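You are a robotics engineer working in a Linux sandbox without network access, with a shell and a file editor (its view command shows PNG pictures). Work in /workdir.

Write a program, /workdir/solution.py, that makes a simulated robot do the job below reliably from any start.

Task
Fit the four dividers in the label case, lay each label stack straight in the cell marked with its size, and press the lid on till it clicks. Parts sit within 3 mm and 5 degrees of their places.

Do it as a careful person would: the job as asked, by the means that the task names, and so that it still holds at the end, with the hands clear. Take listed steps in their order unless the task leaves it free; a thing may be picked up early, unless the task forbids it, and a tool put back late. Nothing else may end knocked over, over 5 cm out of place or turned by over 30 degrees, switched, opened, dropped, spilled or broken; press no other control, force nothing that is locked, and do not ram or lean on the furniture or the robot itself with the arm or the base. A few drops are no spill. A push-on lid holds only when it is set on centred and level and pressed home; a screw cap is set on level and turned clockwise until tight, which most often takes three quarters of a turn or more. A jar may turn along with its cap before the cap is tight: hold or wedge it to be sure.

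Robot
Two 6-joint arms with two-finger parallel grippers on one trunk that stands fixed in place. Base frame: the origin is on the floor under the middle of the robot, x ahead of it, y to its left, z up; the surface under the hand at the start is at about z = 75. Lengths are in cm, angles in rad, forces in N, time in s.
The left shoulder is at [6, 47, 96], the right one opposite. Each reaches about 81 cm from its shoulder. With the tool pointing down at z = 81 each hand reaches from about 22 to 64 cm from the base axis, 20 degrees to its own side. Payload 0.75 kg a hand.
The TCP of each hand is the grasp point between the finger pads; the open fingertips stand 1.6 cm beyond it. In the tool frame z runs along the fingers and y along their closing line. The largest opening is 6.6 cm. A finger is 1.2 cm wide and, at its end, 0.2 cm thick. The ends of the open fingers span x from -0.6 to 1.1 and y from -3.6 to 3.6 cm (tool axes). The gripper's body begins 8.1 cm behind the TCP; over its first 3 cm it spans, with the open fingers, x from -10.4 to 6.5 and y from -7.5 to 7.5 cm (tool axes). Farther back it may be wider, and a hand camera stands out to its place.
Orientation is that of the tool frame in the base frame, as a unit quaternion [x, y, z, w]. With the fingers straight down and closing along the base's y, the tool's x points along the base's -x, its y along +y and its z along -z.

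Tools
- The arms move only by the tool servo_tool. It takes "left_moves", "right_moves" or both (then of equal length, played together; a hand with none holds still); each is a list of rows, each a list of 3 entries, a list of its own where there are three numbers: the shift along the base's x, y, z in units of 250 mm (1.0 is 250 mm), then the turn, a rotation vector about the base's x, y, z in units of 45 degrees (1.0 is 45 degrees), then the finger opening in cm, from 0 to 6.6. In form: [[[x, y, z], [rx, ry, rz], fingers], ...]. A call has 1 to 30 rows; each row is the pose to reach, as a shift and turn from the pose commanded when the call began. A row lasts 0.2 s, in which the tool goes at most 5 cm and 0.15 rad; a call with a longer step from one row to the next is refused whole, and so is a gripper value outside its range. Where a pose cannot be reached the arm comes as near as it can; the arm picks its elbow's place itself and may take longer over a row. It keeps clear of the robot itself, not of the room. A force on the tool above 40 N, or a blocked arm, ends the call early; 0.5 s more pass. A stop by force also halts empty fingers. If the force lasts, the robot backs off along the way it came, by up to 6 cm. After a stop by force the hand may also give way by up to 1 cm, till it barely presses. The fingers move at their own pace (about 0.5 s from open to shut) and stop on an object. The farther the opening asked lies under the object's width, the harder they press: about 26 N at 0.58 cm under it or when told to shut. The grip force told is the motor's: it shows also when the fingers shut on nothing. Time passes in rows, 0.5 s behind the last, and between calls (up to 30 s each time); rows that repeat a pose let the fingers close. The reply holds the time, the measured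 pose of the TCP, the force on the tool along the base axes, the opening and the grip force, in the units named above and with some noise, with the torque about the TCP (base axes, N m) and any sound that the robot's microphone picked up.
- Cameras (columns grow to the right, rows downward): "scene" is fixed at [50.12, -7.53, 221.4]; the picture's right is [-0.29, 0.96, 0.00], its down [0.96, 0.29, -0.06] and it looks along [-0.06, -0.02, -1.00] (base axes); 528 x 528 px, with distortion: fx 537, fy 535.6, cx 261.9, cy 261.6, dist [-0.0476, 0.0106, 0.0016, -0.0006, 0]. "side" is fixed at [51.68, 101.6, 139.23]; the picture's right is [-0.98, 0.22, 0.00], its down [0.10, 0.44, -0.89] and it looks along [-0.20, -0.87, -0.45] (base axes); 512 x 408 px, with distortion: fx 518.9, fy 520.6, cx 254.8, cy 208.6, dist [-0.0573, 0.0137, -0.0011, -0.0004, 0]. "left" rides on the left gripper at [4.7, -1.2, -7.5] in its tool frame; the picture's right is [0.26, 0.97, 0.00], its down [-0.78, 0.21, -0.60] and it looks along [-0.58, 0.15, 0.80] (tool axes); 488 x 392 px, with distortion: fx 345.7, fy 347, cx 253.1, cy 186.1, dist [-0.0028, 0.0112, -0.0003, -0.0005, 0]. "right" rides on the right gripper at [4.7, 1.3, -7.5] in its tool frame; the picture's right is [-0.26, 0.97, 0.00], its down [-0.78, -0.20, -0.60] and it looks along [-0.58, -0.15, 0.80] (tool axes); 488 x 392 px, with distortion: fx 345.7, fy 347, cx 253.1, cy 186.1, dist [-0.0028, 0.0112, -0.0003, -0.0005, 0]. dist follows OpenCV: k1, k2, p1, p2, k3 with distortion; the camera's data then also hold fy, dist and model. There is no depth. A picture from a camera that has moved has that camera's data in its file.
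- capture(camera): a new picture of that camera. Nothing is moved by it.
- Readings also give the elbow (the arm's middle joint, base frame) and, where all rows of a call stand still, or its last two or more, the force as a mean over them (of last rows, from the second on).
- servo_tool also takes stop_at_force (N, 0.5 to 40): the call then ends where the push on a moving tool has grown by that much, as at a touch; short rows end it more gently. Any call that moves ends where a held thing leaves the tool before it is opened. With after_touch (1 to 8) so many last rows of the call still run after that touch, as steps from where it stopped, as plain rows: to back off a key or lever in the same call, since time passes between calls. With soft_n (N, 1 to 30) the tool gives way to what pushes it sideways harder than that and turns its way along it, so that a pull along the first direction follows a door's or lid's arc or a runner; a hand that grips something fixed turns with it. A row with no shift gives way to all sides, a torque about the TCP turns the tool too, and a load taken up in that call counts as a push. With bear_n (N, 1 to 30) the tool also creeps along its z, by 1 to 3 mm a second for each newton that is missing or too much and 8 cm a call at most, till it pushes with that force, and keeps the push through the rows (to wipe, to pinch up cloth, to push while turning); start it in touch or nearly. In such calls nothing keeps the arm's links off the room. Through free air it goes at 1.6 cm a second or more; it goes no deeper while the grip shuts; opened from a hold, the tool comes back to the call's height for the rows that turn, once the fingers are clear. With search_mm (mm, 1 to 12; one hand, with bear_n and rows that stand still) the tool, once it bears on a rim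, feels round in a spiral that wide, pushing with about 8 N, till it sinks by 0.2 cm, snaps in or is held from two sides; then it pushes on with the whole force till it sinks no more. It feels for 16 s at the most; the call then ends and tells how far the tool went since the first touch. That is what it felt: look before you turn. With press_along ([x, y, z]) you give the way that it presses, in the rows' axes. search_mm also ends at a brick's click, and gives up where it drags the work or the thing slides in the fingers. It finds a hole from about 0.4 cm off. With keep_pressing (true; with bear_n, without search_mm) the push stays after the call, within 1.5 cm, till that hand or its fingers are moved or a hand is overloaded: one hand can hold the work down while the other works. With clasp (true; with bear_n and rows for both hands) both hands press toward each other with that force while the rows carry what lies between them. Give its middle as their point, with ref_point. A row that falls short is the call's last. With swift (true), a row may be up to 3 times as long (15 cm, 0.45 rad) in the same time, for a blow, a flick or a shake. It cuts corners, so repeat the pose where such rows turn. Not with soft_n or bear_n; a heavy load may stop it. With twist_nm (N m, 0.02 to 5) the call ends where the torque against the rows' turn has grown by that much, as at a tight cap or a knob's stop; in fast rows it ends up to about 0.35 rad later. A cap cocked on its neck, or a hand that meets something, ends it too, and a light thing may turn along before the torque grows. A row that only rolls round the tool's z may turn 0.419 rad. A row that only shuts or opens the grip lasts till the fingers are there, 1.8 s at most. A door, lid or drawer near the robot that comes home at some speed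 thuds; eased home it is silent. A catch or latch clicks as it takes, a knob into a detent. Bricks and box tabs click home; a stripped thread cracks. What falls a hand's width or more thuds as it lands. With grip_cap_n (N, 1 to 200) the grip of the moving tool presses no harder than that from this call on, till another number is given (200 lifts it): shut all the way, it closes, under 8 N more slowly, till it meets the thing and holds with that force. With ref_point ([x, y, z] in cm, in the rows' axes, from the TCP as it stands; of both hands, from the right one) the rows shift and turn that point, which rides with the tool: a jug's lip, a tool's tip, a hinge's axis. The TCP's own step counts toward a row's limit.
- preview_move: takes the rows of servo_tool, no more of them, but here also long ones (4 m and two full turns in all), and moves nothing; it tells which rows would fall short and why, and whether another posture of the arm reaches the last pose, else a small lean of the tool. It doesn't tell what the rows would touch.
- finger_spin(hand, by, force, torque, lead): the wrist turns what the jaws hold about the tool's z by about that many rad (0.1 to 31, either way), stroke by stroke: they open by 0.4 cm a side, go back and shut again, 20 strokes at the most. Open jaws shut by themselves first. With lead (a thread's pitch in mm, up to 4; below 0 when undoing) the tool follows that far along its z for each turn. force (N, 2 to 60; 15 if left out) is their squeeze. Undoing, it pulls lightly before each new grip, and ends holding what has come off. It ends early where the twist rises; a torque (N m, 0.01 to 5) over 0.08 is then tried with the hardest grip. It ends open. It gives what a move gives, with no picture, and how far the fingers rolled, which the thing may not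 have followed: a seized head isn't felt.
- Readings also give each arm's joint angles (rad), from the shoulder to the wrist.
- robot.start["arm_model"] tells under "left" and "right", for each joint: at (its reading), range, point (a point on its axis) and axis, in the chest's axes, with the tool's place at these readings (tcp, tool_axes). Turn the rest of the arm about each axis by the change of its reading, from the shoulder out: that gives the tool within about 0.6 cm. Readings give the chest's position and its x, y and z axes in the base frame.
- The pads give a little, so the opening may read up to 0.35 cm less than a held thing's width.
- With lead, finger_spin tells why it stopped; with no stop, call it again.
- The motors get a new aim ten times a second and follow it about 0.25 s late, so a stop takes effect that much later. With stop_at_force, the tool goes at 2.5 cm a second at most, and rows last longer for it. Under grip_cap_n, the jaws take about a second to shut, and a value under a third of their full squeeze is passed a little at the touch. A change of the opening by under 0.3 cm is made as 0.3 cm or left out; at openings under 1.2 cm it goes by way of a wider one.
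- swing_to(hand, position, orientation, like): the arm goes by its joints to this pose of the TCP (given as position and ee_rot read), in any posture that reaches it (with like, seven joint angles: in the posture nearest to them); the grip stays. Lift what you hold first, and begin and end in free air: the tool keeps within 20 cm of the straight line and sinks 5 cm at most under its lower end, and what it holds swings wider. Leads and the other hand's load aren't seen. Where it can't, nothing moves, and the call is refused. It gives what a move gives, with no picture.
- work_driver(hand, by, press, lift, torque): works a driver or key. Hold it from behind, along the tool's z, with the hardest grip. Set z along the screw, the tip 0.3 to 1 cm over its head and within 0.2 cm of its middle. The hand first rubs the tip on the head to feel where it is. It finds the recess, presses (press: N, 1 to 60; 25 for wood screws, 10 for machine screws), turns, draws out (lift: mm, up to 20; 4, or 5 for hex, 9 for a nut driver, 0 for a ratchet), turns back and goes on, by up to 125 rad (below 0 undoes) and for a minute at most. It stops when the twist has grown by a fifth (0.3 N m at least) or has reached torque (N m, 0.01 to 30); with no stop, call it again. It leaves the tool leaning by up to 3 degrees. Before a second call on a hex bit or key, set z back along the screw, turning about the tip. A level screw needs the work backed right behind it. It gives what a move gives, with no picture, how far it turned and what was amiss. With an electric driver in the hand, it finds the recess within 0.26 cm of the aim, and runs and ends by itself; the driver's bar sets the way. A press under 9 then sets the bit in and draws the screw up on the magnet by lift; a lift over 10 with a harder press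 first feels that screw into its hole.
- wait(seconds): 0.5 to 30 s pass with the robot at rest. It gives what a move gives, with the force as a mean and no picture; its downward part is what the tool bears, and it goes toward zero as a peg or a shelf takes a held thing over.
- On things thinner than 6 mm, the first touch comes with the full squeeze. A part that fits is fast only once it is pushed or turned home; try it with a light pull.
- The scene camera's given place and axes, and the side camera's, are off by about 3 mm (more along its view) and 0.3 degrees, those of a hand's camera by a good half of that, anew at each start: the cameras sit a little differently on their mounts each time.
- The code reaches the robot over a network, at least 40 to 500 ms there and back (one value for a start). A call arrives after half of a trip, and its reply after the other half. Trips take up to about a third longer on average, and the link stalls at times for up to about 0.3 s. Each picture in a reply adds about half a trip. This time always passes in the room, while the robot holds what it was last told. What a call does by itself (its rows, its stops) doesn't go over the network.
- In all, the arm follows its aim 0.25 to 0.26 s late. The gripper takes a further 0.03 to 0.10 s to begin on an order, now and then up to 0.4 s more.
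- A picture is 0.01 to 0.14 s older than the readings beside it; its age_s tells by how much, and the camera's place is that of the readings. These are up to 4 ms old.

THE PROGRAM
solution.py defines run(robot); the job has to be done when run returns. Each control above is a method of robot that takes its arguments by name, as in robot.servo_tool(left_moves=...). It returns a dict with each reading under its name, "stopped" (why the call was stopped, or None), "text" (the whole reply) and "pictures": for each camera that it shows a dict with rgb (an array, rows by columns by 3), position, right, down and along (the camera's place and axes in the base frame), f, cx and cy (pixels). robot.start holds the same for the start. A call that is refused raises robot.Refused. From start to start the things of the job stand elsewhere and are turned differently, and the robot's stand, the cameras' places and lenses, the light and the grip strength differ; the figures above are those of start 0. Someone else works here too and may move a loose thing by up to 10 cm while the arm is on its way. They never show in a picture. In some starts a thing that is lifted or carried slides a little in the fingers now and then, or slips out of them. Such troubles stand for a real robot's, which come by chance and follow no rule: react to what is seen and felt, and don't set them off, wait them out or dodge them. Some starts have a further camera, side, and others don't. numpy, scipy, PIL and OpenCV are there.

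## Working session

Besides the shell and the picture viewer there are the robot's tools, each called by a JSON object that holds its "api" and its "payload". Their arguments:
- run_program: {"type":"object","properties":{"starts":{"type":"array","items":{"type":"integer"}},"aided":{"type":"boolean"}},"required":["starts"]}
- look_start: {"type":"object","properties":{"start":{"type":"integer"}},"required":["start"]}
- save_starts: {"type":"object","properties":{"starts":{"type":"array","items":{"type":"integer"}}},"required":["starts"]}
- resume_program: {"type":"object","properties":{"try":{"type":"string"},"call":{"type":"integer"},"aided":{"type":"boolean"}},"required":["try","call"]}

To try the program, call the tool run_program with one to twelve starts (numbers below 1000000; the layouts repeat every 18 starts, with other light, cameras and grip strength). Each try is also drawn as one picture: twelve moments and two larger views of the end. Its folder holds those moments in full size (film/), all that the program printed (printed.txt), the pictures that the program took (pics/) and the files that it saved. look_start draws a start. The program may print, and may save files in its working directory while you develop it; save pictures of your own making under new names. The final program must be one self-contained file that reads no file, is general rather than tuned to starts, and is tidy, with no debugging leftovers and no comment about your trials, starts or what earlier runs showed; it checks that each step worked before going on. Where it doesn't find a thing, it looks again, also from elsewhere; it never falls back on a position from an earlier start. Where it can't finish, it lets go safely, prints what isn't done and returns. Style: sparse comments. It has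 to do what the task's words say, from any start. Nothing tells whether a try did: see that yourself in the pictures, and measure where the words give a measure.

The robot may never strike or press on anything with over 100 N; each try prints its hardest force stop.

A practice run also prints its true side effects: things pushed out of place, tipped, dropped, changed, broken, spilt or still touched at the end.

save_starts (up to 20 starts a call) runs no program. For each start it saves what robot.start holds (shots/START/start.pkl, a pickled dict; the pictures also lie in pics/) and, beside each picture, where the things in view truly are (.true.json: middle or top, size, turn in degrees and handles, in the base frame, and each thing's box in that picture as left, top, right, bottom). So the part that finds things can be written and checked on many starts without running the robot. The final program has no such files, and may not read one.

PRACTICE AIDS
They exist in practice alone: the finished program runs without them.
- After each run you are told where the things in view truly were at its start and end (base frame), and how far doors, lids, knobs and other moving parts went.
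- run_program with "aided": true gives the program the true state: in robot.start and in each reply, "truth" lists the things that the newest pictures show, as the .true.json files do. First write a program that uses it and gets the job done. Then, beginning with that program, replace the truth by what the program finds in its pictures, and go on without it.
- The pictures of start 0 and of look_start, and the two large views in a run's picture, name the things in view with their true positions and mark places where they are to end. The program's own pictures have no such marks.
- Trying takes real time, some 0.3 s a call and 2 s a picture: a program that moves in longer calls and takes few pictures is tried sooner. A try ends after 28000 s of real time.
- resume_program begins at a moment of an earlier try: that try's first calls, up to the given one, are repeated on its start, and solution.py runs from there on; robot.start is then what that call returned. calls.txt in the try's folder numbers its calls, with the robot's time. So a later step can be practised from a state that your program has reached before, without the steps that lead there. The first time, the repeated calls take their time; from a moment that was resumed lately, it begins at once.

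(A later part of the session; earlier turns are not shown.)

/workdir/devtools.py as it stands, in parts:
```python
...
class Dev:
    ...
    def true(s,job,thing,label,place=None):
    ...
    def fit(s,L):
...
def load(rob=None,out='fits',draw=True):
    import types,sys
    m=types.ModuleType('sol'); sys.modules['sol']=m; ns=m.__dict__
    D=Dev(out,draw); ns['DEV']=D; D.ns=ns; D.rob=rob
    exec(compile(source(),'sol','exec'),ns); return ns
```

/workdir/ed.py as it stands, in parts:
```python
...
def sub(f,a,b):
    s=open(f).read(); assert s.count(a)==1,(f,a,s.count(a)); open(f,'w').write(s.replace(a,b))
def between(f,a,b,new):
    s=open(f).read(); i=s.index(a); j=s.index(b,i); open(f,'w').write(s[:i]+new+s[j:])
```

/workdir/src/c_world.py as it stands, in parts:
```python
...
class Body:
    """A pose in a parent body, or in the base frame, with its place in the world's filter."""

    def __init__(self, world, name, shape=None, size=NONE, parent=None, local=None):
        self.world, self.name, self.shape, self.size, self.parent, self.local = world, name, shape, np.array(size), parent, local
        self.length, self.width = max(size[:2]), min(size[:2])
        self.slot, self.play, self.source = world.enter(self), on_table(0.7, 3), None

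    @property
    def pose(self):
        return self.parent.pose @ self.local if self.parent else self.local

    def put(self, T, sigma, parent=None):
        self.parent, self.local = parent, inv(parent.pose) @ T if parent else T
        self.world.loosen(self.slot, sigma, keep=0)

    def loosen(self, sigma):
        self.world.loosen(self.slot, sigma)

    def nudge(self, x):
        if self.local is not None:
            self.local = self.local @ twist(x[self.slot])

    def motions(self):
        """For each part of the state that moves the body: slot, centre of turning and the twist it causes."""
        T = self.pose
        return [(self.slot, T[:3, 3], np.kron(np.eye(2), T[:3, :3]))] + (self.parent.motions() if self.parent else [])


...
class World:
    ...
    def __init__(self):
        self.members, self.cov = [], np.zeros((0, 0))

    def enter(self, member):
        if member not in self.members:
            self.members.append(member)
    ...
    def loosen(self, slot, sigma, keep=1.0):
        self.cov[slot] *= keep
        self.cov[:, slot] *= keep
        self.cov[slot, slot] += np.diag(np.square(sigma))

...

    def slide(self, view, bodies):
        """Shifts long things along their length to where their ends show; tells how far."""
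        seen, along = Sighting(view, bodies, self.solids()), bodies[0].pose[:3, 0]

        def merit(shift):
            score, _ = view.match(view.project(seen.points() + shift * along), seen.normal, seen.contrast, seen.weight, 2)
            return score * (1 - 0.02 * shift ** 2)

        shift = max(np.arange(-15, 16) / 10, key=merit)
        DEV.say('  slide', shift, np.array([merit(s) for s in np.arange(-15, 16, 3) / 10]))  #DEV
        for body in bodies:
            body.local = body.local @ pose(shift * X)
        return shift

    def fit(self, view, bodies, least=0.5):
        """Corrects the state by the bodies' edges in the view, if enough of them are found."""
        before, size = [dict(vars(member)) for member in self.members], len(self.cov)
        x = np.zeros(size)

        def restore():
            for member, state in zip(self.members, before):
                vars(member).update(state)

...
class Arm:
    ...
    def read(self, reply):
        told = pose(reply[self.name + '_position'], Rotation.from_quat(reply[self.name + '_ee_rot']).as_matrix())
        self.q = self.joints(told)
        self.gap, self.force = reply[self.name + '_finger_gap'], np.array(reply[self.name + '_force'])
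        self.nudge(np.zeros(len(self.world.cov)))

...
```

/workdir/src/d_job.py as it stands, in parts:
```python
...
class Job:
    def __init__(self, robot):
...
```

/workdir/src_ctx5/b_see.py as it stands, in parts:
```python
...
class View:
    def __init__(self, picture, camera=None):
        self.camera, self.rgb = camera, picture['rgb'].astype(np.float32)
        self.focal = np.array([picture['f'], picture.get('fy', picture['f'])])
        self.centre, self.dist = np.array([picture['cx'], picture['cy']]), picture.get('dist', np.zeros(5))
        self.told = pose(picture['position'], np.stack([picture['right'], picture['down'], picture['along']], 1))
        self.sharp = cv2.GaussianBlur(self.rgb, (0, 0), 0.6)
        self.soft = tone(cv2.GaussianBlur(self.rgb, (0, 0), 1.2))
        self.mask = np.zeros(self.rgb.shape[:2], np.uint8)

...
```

```bash
cd /workdir && cat devtools.py ed.py solution.py exp.py summ.py t25.py
```

```text
import numpy as np, cv2, pickle, os, time, gzip
np.set_printoptions(precision=2,suppress=True,linewidth=200)
PARTS=['a_base','b_see','c_world','d_job','e_steps']
def source(dev=True):
    s=''.join(open(f'/workdir/src/{p}.py').read() for p in PARTS if os.path.exists(f'/workdir/src/{p}.py'))
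    if not dev: s=''.join(l for l in s.splitlines(True) if not l.rstrip().endswith('#DEV'))
    return s
class Dev:
    def __init__(s,out='fits',draw=True): s.n=0; s.k=0; s.out=out; s.draw=draw; s.ns=None; s.quiet=False; s.pic=0; os.makedirs(out,exist_ok=True)
    def say(s,*a): print(*[f'c{s.rob.n}']*(a[0]=='=='),*[np.round(x,2) if isinstance(x,(float,np.floating,np.ndarray)) else x for x in a],flush=True)
    def save(s,job):
        class P(pickle.Pickler):
            def persistent_id(_,o): return 'robot' if o is job.robot else None
        if isinstance(s.rob,Recorder): P(open(f'job{s.rob.n}.pkl','wb')).dump(job)
    def true(s,job,thing,label,place=None):
        ns=s.ns; tr=s.rob.last.get('truth'); tr=tr.get('things') if isinstance(tr,dict) else tr; out=[]
        if place is not None: out+=[job.misfit(thing,place)/ns['spread'](1,1)]
        if tr:
            name='label stack' if thing in job.stacks else 'case lid' if thing is job.lid else 'label case' if thing is job.case else thing.name
            c=[t for t in tr if t['name']==name]; k=[t for t in tr if t['name']=='label case']
            if c:
                t=min(c,key=lambda t:np.linalg.norm(t['centre']-thing.pose[:3,3]-[0,0,1]))
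                if place is None: out+=['true-est',np.array(t['centre'][:2])-thing.pose[:2,3]]
                elif k:
                    C=ns['flat'](*k[0]['centre'][:2],75,np.radians(k[0]['yaw']+90))@place; T=ns['flat'](*t['centre'][:2],t['foot_top_z'][0],np.radians(t['yaw']+90*('divider' not in name)))
                    d=ns['inv'](C)@T; out+=['true',d[:3,3],int(round((np.degrees(ns['yaw_of'](d))+90)%180-90)),t['tilt']]
        s.say(' '*2*(label!='placed')+label,*out)
    def peek(s,job,thing,label,place=None):
        if getattr(s,'peeking',False): s.rob.capture(camera='scene'); s.true(job,thing,label,place)
    def trouble(s,job,thing):
        if isinstance(s.rob,Recorder): s.say('  (trouble at call',s.rob.n,')')
    def restore(s,path):
        class U(pickle.Unpickler):
            def persistent_load(_,o): return s.rob
        return U(open(path,'rb')).load()
    def move(s,L):
        ns=s.ns; r=s.reply
        if s.quiet and not r['stopped']: return
        for arm,t in L['ways'].items():
            e=ns['diff'](arm.pose,t[-1]) if t else np.zeros(6)
            print(f"  t{r['time']:.0f} c{s.rob.n} {arm.name[0]} n{len(L['aims'][arm])}",np.round(arm.pose[:3,3],1),'err',np.round(e[:3]*10,1),np.round(e[3:]*57.3,1),'F',np.round(arm.force),'g',arm.gap,(r['stopped'] or '')[:110],' '.join(x for x in r['text'].split('\n') if any(w in x.lower() for w in ('sound','click','thud','heard'))),flush=True)
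    def fit(s,L):
        view,seen=L['view'],L['seen']; good=(abs(L['miss'])<1.2)&(L['trust']>.1); hue=seen.right_hues(view); ok=not(L['share']<L['least'] or L['surprise']>80 or hue<.45)
        s.n+=1; names='+'.join(b.name[:5] for b in L['bodies']) if len(L['bodies'])<4 else f"{L['bodies'][0].name[:5]}+{len(L['bodies'])-1}"
        rms=np.sqrt(np.mean(L['miss'][good]**2)) if good.any() else 9
        print(f"  fit{s.n} {view.camera.parent.name[0]} {names} n{len(good)} share {L['share']:.2f} rms {rms:.2f} sur {L['surprise']:.0f} hue {hue:.2f}",'' if ok else 'FAIL',flush=True)
        if s.draw:
            z=2; im=cv2.resize(((view.rgb/255)**.8*255).astype(np.uint8)[:,:,::-1],None,fx=z,fy=z,interpolation=cv2.INTER_CUBIC).copy()
            cv2.drawContours(im,cv2.findContours(cv2.resize(view.mask,None,fx=z,fy=z),cv2.RETR_LIST,cv2.CHAIN_APPROX_SIMPLE)[0],-1,(160,90,0),1)
            for u,g in zip(view.project(seen.points()),good): cv2.circle(im,tuple(np.round(((u+.5)*z-.5)*8).astype(int)),12,(0,255,0) if g else (0,0,255),-1,cv2.LINE_AA,3)
            cv2.imwrite(f'{s.out}/{s.n:03d}.jpg',im,[cv2.IMWRITE_JPEG_QUALITY,88])
class Recorder:
    def __init__(s,robot):
        s.robot=robot; s.start=robot.start; s.Refused=robot.Refused; s.f=open('tape.pkl','wb'); s.n=0; s.last=robot.start; s.put('start',{},robot.start)
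    def put(s,name,kw,r):
        r=dict(r); r['pictures']={c:dict(p,rgb=cv2.imencode('.png',p['rgb'])[1]) for c,p in r.get('pictures',{}).items()}
        pickle.dump((name,kw,r),s.f); s.f.flush()
    def __getattr__(s,name):
        def call(**kw):
            r=getattr(s.robot,name)(**kw); s.n+=1; s.last=r; s.put(name,kw,r); return r
        return call
def tape(path):
    out=[]
    with open(path+'/tape.pkl','rb') as f:
        while True:
            try: name,kw,r=pickle.load(f)
            except Exception: return out
            for p in r['pictures'].values(): p['rgb']=cv2.imdecode(p['rgb'],1)
            out.append((name,kw,r))
class End(BaseException): pass
class Replay:
    class Refused(Exception): pass
    def __init__(s,path): s.t=tape(path); s.start=s.last=s.t[0][2]; s.n=0
    def __getattr__(s,name):
        def call(**kw):
            if s.n+1>=len(s.t): raise End('tape end')
            n,k,r=s.t[s.n+1]
            if n!=name or k.get('camera')!=kw.get('camera'): raise End(f'diverged at {s.n+1}: {name} {kw.get("camera")} vs {n} {k.get("camera")}')
            s.n+=1; s.last=r; return r
        return call
def load(rob=None,out='fits',draw=True):
    import types,sys
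    m=types.ModuleType('sol'); sys.modules['sol']=m; ns=m.__dict__
    D=Dev(out,draw); ns['DEV']=D; D.ns=ns; D.rob=rob
    exec(compile(source(),'sol','exec'),ns); return ns
A,B,C,D,E=['src/%s.py'%p for p in ('a_base','b_see','c_world','d_job','e_steps')]
def sub(f,a,b):
    s=open(f).read(); assert s.count(a)==1,(f,a,s.count(a)); open(f,'w').write(s.replace(a,b))
def between(f,a,b,new):
    s=open(f).read(); i=s.index(a); j=s.index(b,i); open(f,'w').write(s[:i]+new+s[j:])
import sys; sys.path.insert(0,'/workdir')
import devtools, contextlib, traceback
def run(robot):
    rob=devtools.Recorder(robot); ns=devtools.load(rob); e={}
    with open('log.txt','w') as f, contextlib.redirect_stdout(f):
        try:
            exec(open('/workdir/exp.py').read(),e); e['main'](ns,rob)
        except Exception: traceback.print_exc(file=f)
def main(ns,robot):
    ns['run'](robot); robot.capture(camera='scene')
import sys,re,glob
for d in sorted(glob.glob(f'runs/{sys.argv[1]}_*'),key=lambda d:int(d.split('start')[1])):
    L=open(d+'/log.txt').read().splitlines()
    t=[l for l in L if l.startswith('  t') and l[3].isdigit()]
    print('##',d,t[-1].split()[:2] if t else '', 'fits',sum(l.startswith('  fit') for l in L),'FAIL',sum(l.endswith('FAIL') for l in L))
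    head=''; pl=[]
    for l in L:
        if re.match(r'c\d+ ==',l): head=l
        elif l.startswith('placed'):
            m=re.search(r'true \[(.*?)\] (\S+) (\S+)',l)
            if m:
                x=[float(v) for v in m.group(1).split()]; pl.append(f"{head.split()[2][:5]}:{(x[0]**2+x[1]**2)**.5:.2f}/{m.group(2)}"+(f"/z{x[2]:.1f}t{m.group(3)}" if abs(x[2])>.11 or int(m.group(3))>1 else ''))
        elif l.startswith('  missed'): print('   ',head,'missed')
        elif l.startswith('snapped False') or l.startswith('draw'): print('   ',head,l[:100])
        elif re.match(r'[\w ]+: |gave up|Traceback|  File|\w+Error|not found',l): print('   ',head,'|',l[:200])
    print('   ',' '.join(pl))
import devtools, numpy as np, pickle, io, contextlib, sys
rob=devtools.Replay(sys.argv[1]); ns=devtools.load(rob,'/tmp/fits',draw=False)
Job=ns['Job']; rec=[]; play=Job.play; sw=ns['Arm'].swivel; flag=[0]
def swivel(s,way):
    flag[0]=(s.slack.copy(), np.linalg.solve(s.jacobian[[0,1,5],3:],way[[0,1,5]])); return sw(s,way)
ns['Arm'].swivel=swivel
def p(self,aims,pause=0,**o):
    arm=self.right; q0=arm.q.copy(); a0=arm.joints(arm.aim); f=flag[0]; flag[0]=0
    r=play(self,aims,pause,**o)
    if arm in aims: rec.append((rob.n,f,q0,arm.q.copy(),a0,arm.joints(arm.aim),arm.load is not None,[arm.joints(a) for a in aims[arm]]))
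    return r
Job.play=p
e={}; exec(open('exp.py').read(),e)
with contextlib.redirect_stdout(io.StringIO()):
    try: e['main'](ns,rob)
    except devtools.End as x: print(x,file=sys.stderr)
pickle.dump(rec,open('t25.pkl','wb'))
```

```bash
cd /workdir && ls; ls runs | tail -20; ls shots | head -50; cat shots/0/pics/*scene.true.json 2>/dev/null | head -c 3000; ls shots/0 shots/0/pics
```

```text
__pycache__
dev.py
devtools.py
dry.py
e1.py
ed.py
ent.py
exp.py
exp1.py
exp_full.py
fake.py
hist.py
kin.py
pert.py
pics
plot.py
replay.py
runs
sc.py
sheet.py
shots
slip.py
solution.py
src
src_ctx3
src_ctx4
src_ctx5
start0
summ.py
t1.pkl
t1.py
t10.py
t11.py
t12.py
t13.pkl
t13.py
t14.py
t15.py
t16.py
t17.pkl
t17.py
t18.py
t19.py
t2.py
t20.py
t21.pkl
t21.py
t22.py
t23.pkl
t23.py
t24.py
t25.pkl
t25.py
t3.py
t4.pkl
t4.py
t5.py
t6.py
t7.py
t8.py
t9.py
vis.py
viz
011_start176
011_start196
011_start199
011_start219
011_start242
011_start262
011_start282
011_start301
011_start323
012_start0
013_start0
014_start0
015_start3
016_start3
017_start112
017_start131
017_start151
017_start176
017_start196
017_start199
0
1
10
11
12
13
14
15
16
17
2
3
4
5
6
7
8
9
{"time_s": 0.0, "things": [{"name": "label case", "centre": [46.7, -11.6, 76.5], "size": [18.6, 15.6, 3.0], "yaw": -89.0, "tilt": 0, "foot_top_z": [75.0, 78.0], "box": [211, 245, 292, 315]}, {"name": "long divider", "centre": [42.6, -27.8, 76.4], "size": [17.9, 0.3, 2.0], "yaw": 2.0, "tilt": 0, "foot_top_z": [75.4, 77.4], "box": [190, 215, 208, 278]}, {"name": "short divider", "centre": [42.7, -31.3, 76.4], "size": [14.9, 0.3, 2.0], "yaw": 2.0, "tilt": 0, "foot_top_z": [75.4, 77.4], "box": [179, 216, 195, 270]}, {"name": "long divider", "centre": [42.8, -34.8, 76.4], "size": [17.9, 0.3, 2.0], "yaw": 2.0, "tilt": 0, "foot_top_z": [75.4, 77.4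], "box": [165, 208, 184, 272]}, {"name": "short divider", "centre": [42.9, -38.3, 76.4], "size": [14.9, 0.3, 2.0], "yaw": 2.0, "tilt": 0, "foot_top_z": [75.4, 77.4], "box": [154, 211, 171, 263]}, {"name": "label stack", "centre": [43.8, 6.3, 76.5], "size": [4.8, 2.7, 2.3], "yaw": -86.0, "tilt": 0, "foot_top_z": [75.4, 77.7], "box": [308, 280, 328, 293]}, {"name": "label stack", "centre": [37.7, 22.6, 76.5], "size": [4.8, 2.7, 2.3], "yaw": -93.0, "tilt": 0, "foot_top_z": [75.4, 77.7], "box": [377, 275, 392, 290]}, {"name": "label stack", "centre": [49.9, 14.7, 76.5], "size": [4.8, 2.7, 2.3], "yaw": -92.0, "tilt": 0, "foot_top_z": [75.4, 77.7], "box": [331, 309, 351, 324]}, {"name": "label stack", "centre": [37.7, 6.4, 76.5], "size": [4.8, 2.7, 2.3], "yaw": -96.0, "tilt": 0, "foot_top_z": [75.4, 77.7], "box": [315, 257, 335, 273]}, {"name": "label stack", "centre": [49.9, 22.8, 76.5], "size": [4.8, 2.7, 2.3], "yaw": -83.0, "tilt": 0, "foot_top_z": [75.4, 77.7], "box": [360, 319, 380, 332]}, {"name": "label stack", "centre": [49.9, 6.3, 76.5], "size": [4.8, 2.7, 2.3], "yaw": -94.0, "tilt": 0, "foot_top_z": [75.4, 77.7], "box": [301, 301, 322, 316]}, {"name": "label stack", "centre": [43.8, 22.6, 76.5], "size": [4.8, 2.7, 2.3], "yaw": -83.0, "tilt": 0, "foot_top_z": [75.4, 77.7], "box": [366, 298, 386, 310]}, {"name": "label stack", "centre": [37.7, 14.3, 76.5], "size": [4.8, 2.7, 2.3], "yaw": -85.0, "tilt": 0, "foot_top_z": [75.4, 77.7], "box": [342, 267, 362, 280]}, {"name": "label stack", "centre": [43.8, 14.5, 76.5], "size": [4.8, 2.7, 2.3], "yaw": -90.0, "tilt": 0, "foot_top_z": [75.4, 77.7], "box": [336, 288, 356, 303]}, {"name": "case lid", "centre": [43.4, -51.9, 77.0], "size": [19.3, 16.3, 3.3], "yaw": -88.0, "tilt": 0, "foot_top_z": [75.4, 78.7], "box": [73, 187,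 157, 263]}, {"name": "label stack tray", "centre": [43.8, 14.5, 75.6], "size": [26.0, 20.0, 1.2], "yaw": -90.0, "tilt": 0, "foot_top_z": [75.0, 76.2], "box": [291, 247, 401, 344]}]}shots/0:
pics
start.pkl

shots/0/pics:
000_left.json
000_left.png
000_left.true.json
000_right.json
000_right.png
000_right.true.json
000_scene.json
000_scene.png
000_scene.true.json
000_side.json
000_side.png
000_side.true.json
```

```bash
cd /workdir && grep -n "divider\|slide\|pick\|fit.*long\|fit.*short" runs/017_start131/log.txt | head -60
```

```text
28:c8 == long divider 0
36:  pick true-est [-1.2  -0.41]
48:  fit13 r long +3 n336 share 0.68 rms 0.37 sur 4 hue 1.00 
49:  slide 0.1 [14.36 14.97 15.9  16.69 17.9  19.05 19.1  18.46 17.65 16.55 15.22]
50:  fit14 r long +3 n339 share 0.67 rms 0.32 sur 0 hue 1.00 
52:  fit15 r long +3 n263 share 0.46 rms 0.30 sur 0 hue 1.00 
53:  slide 0.0 [10.36  9.66  9.91 10.69 11.75 12.4  11.47 11.01 10.07  9.28  8.84]
54:  pick true-est [ 0.18 -0.33]
94:long divider: it does not meet the wall
96:c53 == long divider 1
136:long divider: it does not meet the wall
138:c80 == long divider 2
178:long divider: it does not meet the wall
180:c103 == long divider 3
230:long divider: it does not meet the wall
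232:c137 == long divider 4
274:long divider: it does not meet the wall
276:c163 == long divider 5
315:long divider: the case is not where it was
317:gave up on the long divider; not done: long divider, long divider, short divider, short divider, L, M, S, XXXL, XXL, XL, 6XL, 5XL, 4XL, lid
```

```bash
cd /workdir && python - <<'E'
import json,glob,numpy as np
names=set()
for k in range(18):
    T=json.load(open(f'shots/{k}/pics/000_scene.true.json'))['things']
    names|={t['name'] for t in T}
    d=[t for t in T if 'divider' in t['name']]
    c=[t for t in T if t['name']=='label case'][0]
    l=[t for t in T if t['name']=='case lid']
    print(k,'case',c['centre'][:2],c['yaw'],'|',[(t['name'][:5],t['centre'][:2],t['yaw']) for t in d if 'tray' not in t['name']][:1],[ (t['name'],t['centre'],t['size'],t['yaw']) for t in T if 'tray' in t['name'] and 'stack' not in t['name']], 'lid',[(t['centre'][:2],t['yaw']) for t in l])
print(names)
E
sed -n 1,100p runs/017_start131/log.txt
```

```text
0 case [46.7, -11.6] -89.0 | [('long ', [42.6, -27.8], 2.0)] [] lid [([43.4, -51.9], -88.0)]
1 case [42.0, -5.1] -89.0 | [('long ', [40.5, -21.4], -1.0)] [] lid [([40.1, -45.5], -91.0)]
2 case [36.3, -11.4] -91.0 | [('long ', [33.3, -27.2], 4.0)] [] lid [([35.2, -51.3], -86.0)]
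3 case [43.6, -15.9] -96.0 | [('long ', [43.8, -32.1], 0.0)] [] lid [([43.8, -56.2], -90.0)]
4 case [52.3, -11.8] -94.0 | [('long ', [50.7, -26.8], -1.0)] [] lid [([50.4, -50.9], -91.0)]
5 case [50.5, -6.0] -90.0 | [('long ', [51.2, -20.6], -1.0)] [] lid [([50.9, -44.7], -91.0)]
6 case [41.8, -1.1] -91.0 | [('long ', [46.5, -17.1], -3.0)] [] lid [([45.1, -41.2], -93.0)]
7 case [50.5, -15.3] -86.0 | [('long ', [49.1, -30.8], 1.0)] [] lid [([49.6, -54.9], -89.0)]
8 case [42.8, -6.0] -88.0 | [('long ', [39.5, -21.7], -3.0)] [] lid [([38.4, -45.7], -93.0)]
9 case [48.1, -23.0] -88.0 | [('long ', [45.5, -38.3], -2.0)] [] lid [([44.5, -62.4], -92.0)]
10 case [45.4, -16.1] -89.0 | [('long ', [46.1, -32.0], -1.0)] [] lid [([45.6, -56.1], -91.0)]
11 case [50.0, -11.8] -96.0 | [('long ', [49.4, -28.3], 1.0)] [] lid [([49.9, -52.4], -89.0)]
12 case [41.6, -11.7] -88.0 | [('long ', [39.5, -27.2], 1.0)] [] lid [([39.8, -51.3], -89.0)]
13 case [37.9, -6.8] -96.0 | [('long ', [37.6, -23.0], 2.0)] [] lid [([38.4, -47.1], -88.0)]
14 case [52.0, -10.1] -88.0 | [('long ', [47.4, -27.3], 5.0)] [] lid [([49.5, -51.3], -85.0)]
15 case [32.2, -1.0] -91.0 | [('long ', [35.4, -16.1], 2.0)] [] lid [([36.0, -40.2], -88.0)]
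16 case [53.3, -11.3] -91.0 | [('long ', [52.7, -26.2], 0.0)] [] lid [([52.7, -50.3], -90.0)]
17 case [45.5, -21.4] -93.0 | [('long ', [46.3, -38.2], -7.0)] [] lid [([43.3, -62.1], -97.0)]
{'short divider', 'label stack', 'case lid', 'pink rag', 'long divider', 'label case', 'label stack tray'}
  t5 c1 l n20 [ 12.   22.3 100.1] err [0.3 0.1 3.3] [ 1.4 -0.4 -0.3] F [ 0. -4.  1.] g 6.6  
  t5 c1 r n18 [ 12.  -22.4 100.2] err [ 0.4 -1.   4.2] [-1.2 -0.7  0.2] F [0. 3. 0.] g 6.6  
case 0.86 [50.5  -5.75] 0.0
lid 0.9 [ 51.   -44.25] 0.0
rack 0.81 [ 50.75 -36.  ] -1.5
S 0.77 [50.25 10.75] 6.0
6XL 0.71 [50.5 19. ] 0.0
5XL 0.71 [44.5 19. ] 6.0
XXL 0.7 [56.75 26.5 ] 6.0
L 0.69 [56.5  18.75] -6.0
XXXL 0.65 [56.25 10.25] -6.0
4XL 0.63 [50.75 26.75] 6.0
XL 0.61 [44.25 10.75] -12.0
M 0.39 [44.75 26.75] -6.0
c2 == case 0
  t15 c3 r n13 [50.4 -8.3 87.1] err [ -0.5  -3.6 -11.6] [-0.5  1.5 -0.3] F [-4. -3.  1.] g 6.6  
  t15 c3 l n29 [40.8  7.8 89.4] err [ -3.1   2.5 -10.4] [1.5 1.6 0.5] F [-3.  4.  0.] g 6.6  
  fit1 r finge n57 share 0.74 rms 0.29 sur 3 hue 1.00 
  fit2 r case n567 share 0.99 rms 0.21 sur 8 hue 1.00 
  fit3 l finge n58 share 0.77 rms 0.23 sur 2 hue 1.00 
  fit4 l case n703 share 0.96 rms 0.29 sur 4 hue 1.00 
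  t23 c6 r n11 [45.5 -7.6 84.8] err [-3.   3.9  1.5] [0.6 1.4 0.8] F [-6. -5. -1.] g 6.6  
  t23 c6 l n6 [51.6 10.8 90.4] err [ 1.1  0.7 -2.5] [-0.4  0.9 -0. ] F [-6.  4. -0.] g 6.6  
  fit5 r finge n57 share 0.65 rms 0.24 sur 0 hue 1.00 
  fit6 r case n407 share 1.00 rms 0.20 sur 3 hue 1.00 
  fit7 l finge n58 share 0.83 rms 0.15 sur 0 hue 1.00 
  fit8 l case n689 share 0.92 rms 0.33 sur 3 hue 1.00 
c8 == long divider 0
draw 5.5
  t34 c10 r n9 [44.  -6.4 84.9] err [-0.7 -0.6 -0.3] [-1.6 -0.5  0.4] F [ 4.  3. -1.] g 6.6  
  t34 c10 l n44 [34.  33.9 92.8] err [-0.4 -3.4 12.9] [ 1.2  1.4 -1.2] F [ 4. -2.  0.] g 6.6  
  fit9 r finge n57 share 0.98 rms 0.20 sur 1 hue 1.00 
  fit10 r case n201 share 0.99 rms 0.30 sur 2 hue 1.00 
  t35 c12 r n4 [44.1 -6.5 81.5] err [ 0.6 -2.3  0.5] [-0.  -0.1 -0.5] F [1. 1. 2.] g 6.6  
  fit11 r case n176 share 0.97 rms 0.33 sur 0 hue 1.00 
  pick true-est [-1.2  -0.41]
  t37 c14 r n2 [44.1 -6.2 80.5] err [ 0.3  0.7 -1.1] [ 0.2 -0.1  0.1] F [-4. -3.  1.] g 1.41  
  t38 c15 r n3 [43.8 -6.3 78.9] err [-2.1  0.2 -0.4] [0.1 0.1 0.2] F [ 1. -1.  1.] g 1.41  
  t39 c16 r n2 [44.1 -6.3 78.9] err [ 0.2 -0.3 -0.4] [-0.   0.2 -0.1] F [-5. -4.  1.] g 1.41  
  t41 c17 r n1 [44.1 -6.3 78.9] err [0. 0. 0.] [0. 0. 0.] F [-4. -3.  2.] g 0.27  
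  t44 c18 r n16 [38.2 -6.5 78.9] err [ 0.4 -1.4 -0.5] [-0.3 -0.1 -0.2] F [ 4.  6. -4.] g 0.29  
  t46 c19 r n1 [38.1 -6.4 79. ] err [0. 0. 0.] [0. 0. 0.] F [ 3.  4. -2.] g 1.19  
  t47 c20 r n5 [38.1 -6.3 82.2] err [-0.1  1.4  1.7] [0.2 0.  0.3] F [ 0.  0. -3.] g 1.19  
  t48 c21 r n3 [38.1 -6.1 87.1] err [ 0.4  1.8 -1.3] [-0.2 -0.1  0.2] F [ 1.  1. -3.] g 6.58  
  fit12 r case n231 share 0.99 rms 0.29 sur 1 hue 1.00 
  t53 c23 r n17 [ 51.8 -20.7  83.8] err [ 0.7 -1.9  2.4] [ 0.4  2.2 -0.5] F [0. 0. 2.] g 6.58  
  t53 c23 l n1 [33.7 34.3 91.1] err [-2.6  1.5 -4.8] [0.1 1.3 0.2] F [-1. -0.  1.] g 6.6  
  fit13 r long +3 n336 share 0.68 rms 0.37 sur 4 hue 1.00 
  slide 0.1 [14.36 14.97 15.9  16.69 17.9  19.05 19.1  18.46 17.65 16.55 15.22]
  fit14 r long +3 n339 share 0.67 rms 0.32 sur 0 hue 1.00 
  t55 c25 r n4 [ 51.5 -20.1  79.9] err [-0.7  1.4 -1.5] [-0.2  0.2  0.1] F [0. 0. 2.] g 6.58  
  fit15 r long +3 n263 share 0.46 rms 0.30 sur 0 hue 1.00 
  slide 0.0 [10.36  9.66  9.91 10.69 11.75 12.4  11.47 11.01 10.07  9.28  8.84]
  pick true-est [ 0.18 -0.33]
  t56 c27 r n1 [ 51.6 -20.3  79.1] err [-0.5 -0.3 -0.7] [ 0.1 -0.1  0.1] F [-1. -0.  2.] g 1.99  
  t57 c28 r n3 [ 51.6 -20.3  77.7] err [-0.2 -0.2  1. ] [0.  0.1 0.2] F [-5. -3.  2.] g 1.99  
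  t58 c29 r n1 [ 51.6 -20.3  77.6] err [0. 0. 0.] [0. 0. 0.] F [-5. -2.  3.] g 0.21  
  t60 c30 r n5 [ 51.6 -20.3  80.4] err [-0.3  0.2 -2.2] [ 0.1 -0.2  0.1] F [ 2.  2. -3.] g 0.21  
  t64 c31 r n16 [47.3 -5.8 83.3] err [-0.3 -1.1 -3.2] [-2.6  0.9 -0.1] F [ 6.  5. -1.] g 0.21  
  fit16 r case n167 share 1.00 rms 0.19 sur 0 hue 1.00 
  held [ 0.87  1.1   5.77  0.92 -6.23 -0.17] true [-1.    1.05  4.7 ] 0 6
  t66 c33 r n6 [47.4 -5.6 80.4] err [0.7 0.8 5. ] [ 0.3 -0.5 -0.1] F [1. 0. 3.] g 0.23  
  t67 c34 r n4 [47.5 -5.6 79.2] err [2.1 0.4 3.6] [ 0.6 -0.3 -0.5] F [0. 1. 4.] g 0.23  
  t69 c36 r n1 [47.3 -5.7 78.5] err [ 0.2  0.4 -0.3] [ 0.2 -0.   0.1] F [-2. -2.  6.] g 0.21  
  fit17 r case n99 share 1.00 rms 0.13 sur 2 hue 1.00 
  rest [ 0.07  0.08 -0.35  0.13 -0.58  0.52]
  gauged [ 1.12  1.08  1.38  0.09 -8.8   0.52] true [-0.7   1.05  0.  ] 0 9
  t71 c38 r n6 [48.4 -6.  79.6] err [ 0.4 -1.6 -2.9] [ 0.1 -0.1  0. ] F [-6. -4.  0.] g 0.21  
  t72 c39 r n1 [48.3 -5.8 79.8] err [-0.1  1.1 -0.1] [-0.2  0.2 -0. ] F [-6. -5.  1.] g 0.21  
  t73 c40 r n5 [48.2 -7.  79.6] err [-1.2 -0.1 -2.7] [-0.3  0.4  0.2] F [ 7.  6. -1.] g 0.21  
  missed [-0.53  0.14  2.36  0.4  -1.9   0.2 ] true [-2.2   0.05  0.2 ] 0 16
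  t75 c41 r n4 [48.3 -5.8 79.8] err [-1.   0.7 -0.3] [-0.3  0.2  0.2] F [-5. -4.  1.] g 0.21  
  fit18 r case n119 share 1.00 rms 0.14 sur 1 hue 1.00 
  t77 c43 r n5 [48.3 -7.1 79.6] err [-0.2 -0.7 -2.3] [-0.1  0.3 -0.1] F [ 7.  6. -2.] g 0.21  
  fit19 r case n98 share 1.00 rms 0.16 sur 1 hue 1.00 
  pushed [-0.58  0.    2.43  0.3  -2.22 -0.02] true [-2.3  -0.05  0.3 ] 0 15
  case went 0.02
  t78 c45 r n2 [48.4 -7.7 79.6] err [ 0.5 -1.  -2.8] [-0.1  0.2 -0.1] F [ 7.  6. -2.] g 0.21  
  missed [-0.6  -0.04  2.35  0.24 -2.18 -0.07] true [-2.8  -0.05  0.2 ] 0 15
  t79 c46 r n4 [48.3 -6.5 79.7] err [-0.6 -0.7 -1.1] [ 0.1  0.1 -0.1] F [-3. -3.  1.] g 0.21  
  fit20 r case n114 share 1.00 rms 0.13 sur 0 hue 1.00 
  t81 c48 r n5 [48.5 -7.7 79.7] err [ 1.3 -0.9 -1.5] [-0.3  0.4 -0.2] F [ 7.  6. -2.] g 0.21  
  fit21 r case n116 share 1.00 rms 0.16 sur 0 hue 1.00 
  pushed [-0.6  -0.14  2.49  0.35 -1.98 -0.07] true [-2.8  -0.15  0.3 ] 0 15
  case went 0.0
  t82 c50 r n2 [48.5 -8.2 79.7] err [ 1.3 -0.6 -1.4] [-0.2  0.2 -0.1] F [ 6.  6. -3.] g 0.21  
  fit22 r case n110 share 1.00 rms 0.14 sur 0 hue 1.00 
  pushed [-0.57 -0.13  2.49  0.23 -2.05 -0.1 ] true [-3.3  -0.15  0.3 ] 0 15
  case went -0.01
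  t84 c52 r n2 [48.4 -8.7 79.7] err [ 0.6 -0.9 -0.4] [-0.2  0.2 -0.1] F [ 7.  4. -2.] g 0.21  
  fit23 r case n99 share 0.99 rms 0.12 sur 0 hue 1.00 
  pushed [-0.59 -0.07  2.58  0.2  -2.02 -0.14] true [-3.9  -0.05  0.3 ] 0 15
  case went -0.01
long divider: it does not meet the wall
  (trouble at call 53 )
c53 == long divider 1
  t86 c54 r n6 [48.6 -8.8 83.7] err [ 1.8 -0.4 -0.5] [0.3 0.  0. ] F [ 0.  2. -4.] g 0.21  
  t89 c55 l n10 [ 12.3  22.3 100.1] err [2.8 0.2 3.1] [-0.2 -0.9 -0.5] F [ 1. -0. -3.] g 6.6  
  t89 c55 r n15 [ 12.2 -21.9 101.1] err [ 2.4  4.  13.8] [ 1.  -1.2  0.5] F [1. 4. 0.] g 0.21  
case 0.85 [44.5 -6. ] 0.0
```

```bash
cd /workdir && python sheet.py /tmp/s.jpg 2 0.8 runs/017_start131/fits/013.jpg runs/017_start131/fits/015.jpg && cat sheet.py
```

```text
import sys, cv2, numpy as np
def sheet(files, out, cols=3, scale=1.0, gamma=1.0):
    ims=[]
    for f in files:
        im=cv2.imread(f) if isinstance(f,str) else f
        if gamma!=1: im=((im/255.)**gamma*255).astype(np.uint8)
        im=cv2.resize(im,None,fx=scale,fy=scale,interpolation=cv2.INTER_CUBIC if scale>=1 else cv2.INTER_AREA)
        if isinstance(f,str): cv2.putText(im,f.split('/')[-1][:-4],(3,14),0,0.45,(0,255,255),1)
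        ims.append(im)
    H=max(i.shape[0] for i in ims); W=max(i.shape[1] for i in ims)
    rows=(len(ims)+cols-1)//cols
    g=np.zeros((rows*H,cols*W,3),np.uint8)
    for k,i in enumerate(ims): g[k//cols*H:k//cols*H+i.shape[0],k%cols*W:k%cols*W+i.shape[1]]=i
    cv2.imwrite(out,g)
if __name__=='__main__':
    sheet(sys.argv[4:],sys.argv[1],int(sys.argv[2]),float(sys.argv[3]))
```

View /tmp/s.jpg

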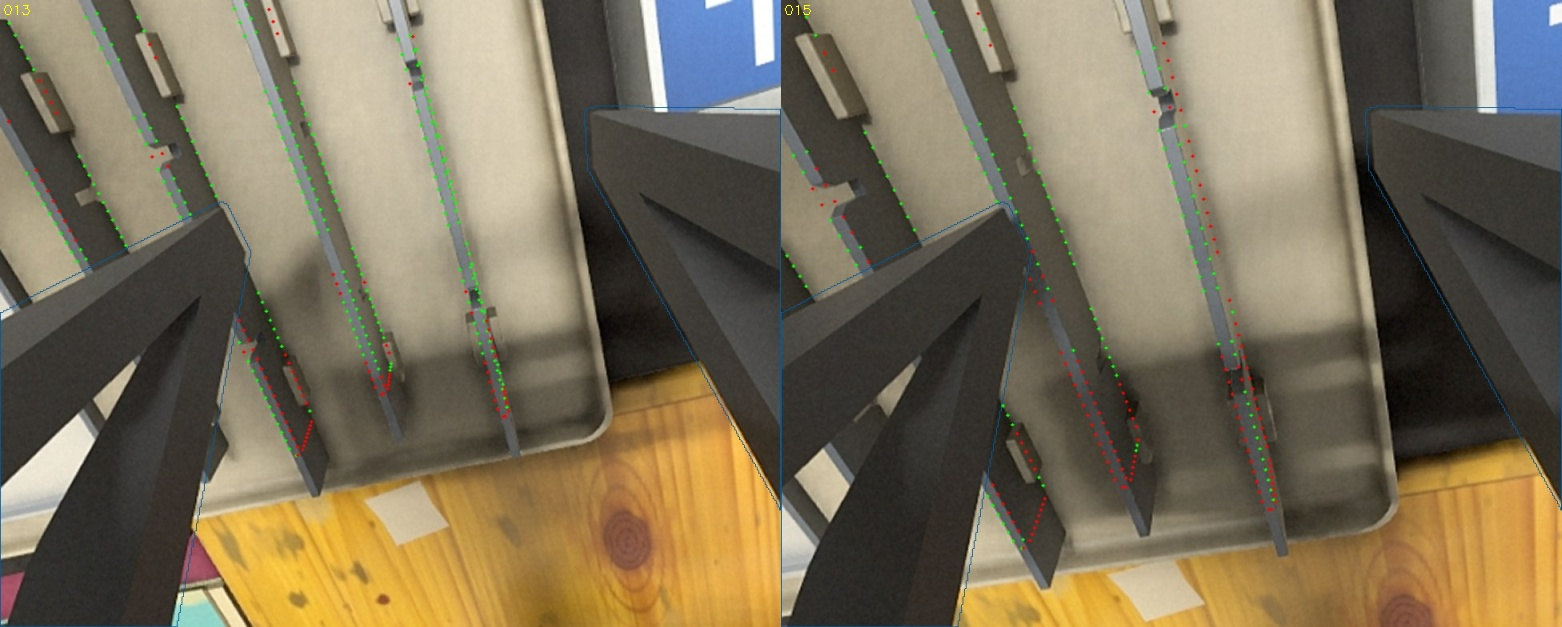

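```bash
cd /workdir && cp -r src src_ctx6 && python - <<'E'
from ed import *
# shared table frame
sub(C,'''        self.parent, self.local = parent, inv(parent.pose) @ T if parent else T
''','''        self.parent = parent or self.world.table
        self.local = inv(self.parent.pose) @ T
''')
sub(C,'''    def put(self, T, sigma, parent=None):''','''    @property
    def loose(self):
        return self.parent is self.world.table

    def put(self, T, sigma, parent=None):''')
sub(C,'''    """A pose in a parent body, or in the base frame, with its place in the world's filter."""''','''    """A pose in a parent body, with its place in the world's filter."""''')
sub(C,'''        self.members, self.cov = [], np.zeros((0, 0))
''','''        self.members, self.cov = [], np.zeros((0, 0))
        self.table = Body(self, 'table', local=pose())  # carries the scene camera's error
        self.table.loosen(np.array([0.7, 0.7, 0, 0, 0, 0.3 * DEG]))
''')
between(C,'    def slide(self','    def fit(self','')
sub(B,'''    def __init__(self, picture, camera=None):
        self.camera, self.rgb = camera, picture['rgb'].astype(np.float32)''','''    def __init__(self, picture, camera):
        self.camera, self.rgb = camera, picture['rgb'].astype(np.float32)''') if 'def __init__(self, picture, camera=None)' in open(B).read() else None
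E
grep -n "class View" -r src; grep -n "told" src/*.py; grep -n "\.parent" src/d_job.py src/e_steps.py devtools.py
```

```text
src/b_see.py:24:class View:
src/b_see.py:29:        self.told = pose(picture['position'], np.stack([picture['right'], picture['down'], picture['along']], 1))
src/b_see.py:35:        return self.camera.pose if self.camera else self.told
src/c_world.py:263:        told = pose(reply[self.name + '_position'], Rotation.from_quat(reply[self.name + '_ee_rot']).as_matrix())
src/c_world.py:264:        self.q = self.joints(told)
src/d_job.py:136:        if thing is self.case or thing in self.dividers and thing.parent:
src/d_job.py:139:            racked = [divider for divider in self.dividers if not divider.parent]
src/d_job.py:192:            if thing.parent is self.case:
src/e_steps.py:55:        arm = thing.parent
src/e_steps.py:257:        if stack.parent:
src/e_steps.py:269:        if stack.parent not in self.arms:
src/e_steps.py:271:        arm, stack.shape = stack.parent, stack_shape(colour)
src/e_steps.py:350:        self.survey([body for body in {*kind, self.case} if not body.parent], closer)
devtools.py:46:        print(f"  fit{s.n} {view.camera.parent.name[0]} {names} n{len(good)} share {L['share']:.2f} rms {rms:.2f} sur {L['surprise']:.0f} hue {hue:.2f}",'' if ok else 'FAIL',flush=True)
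```

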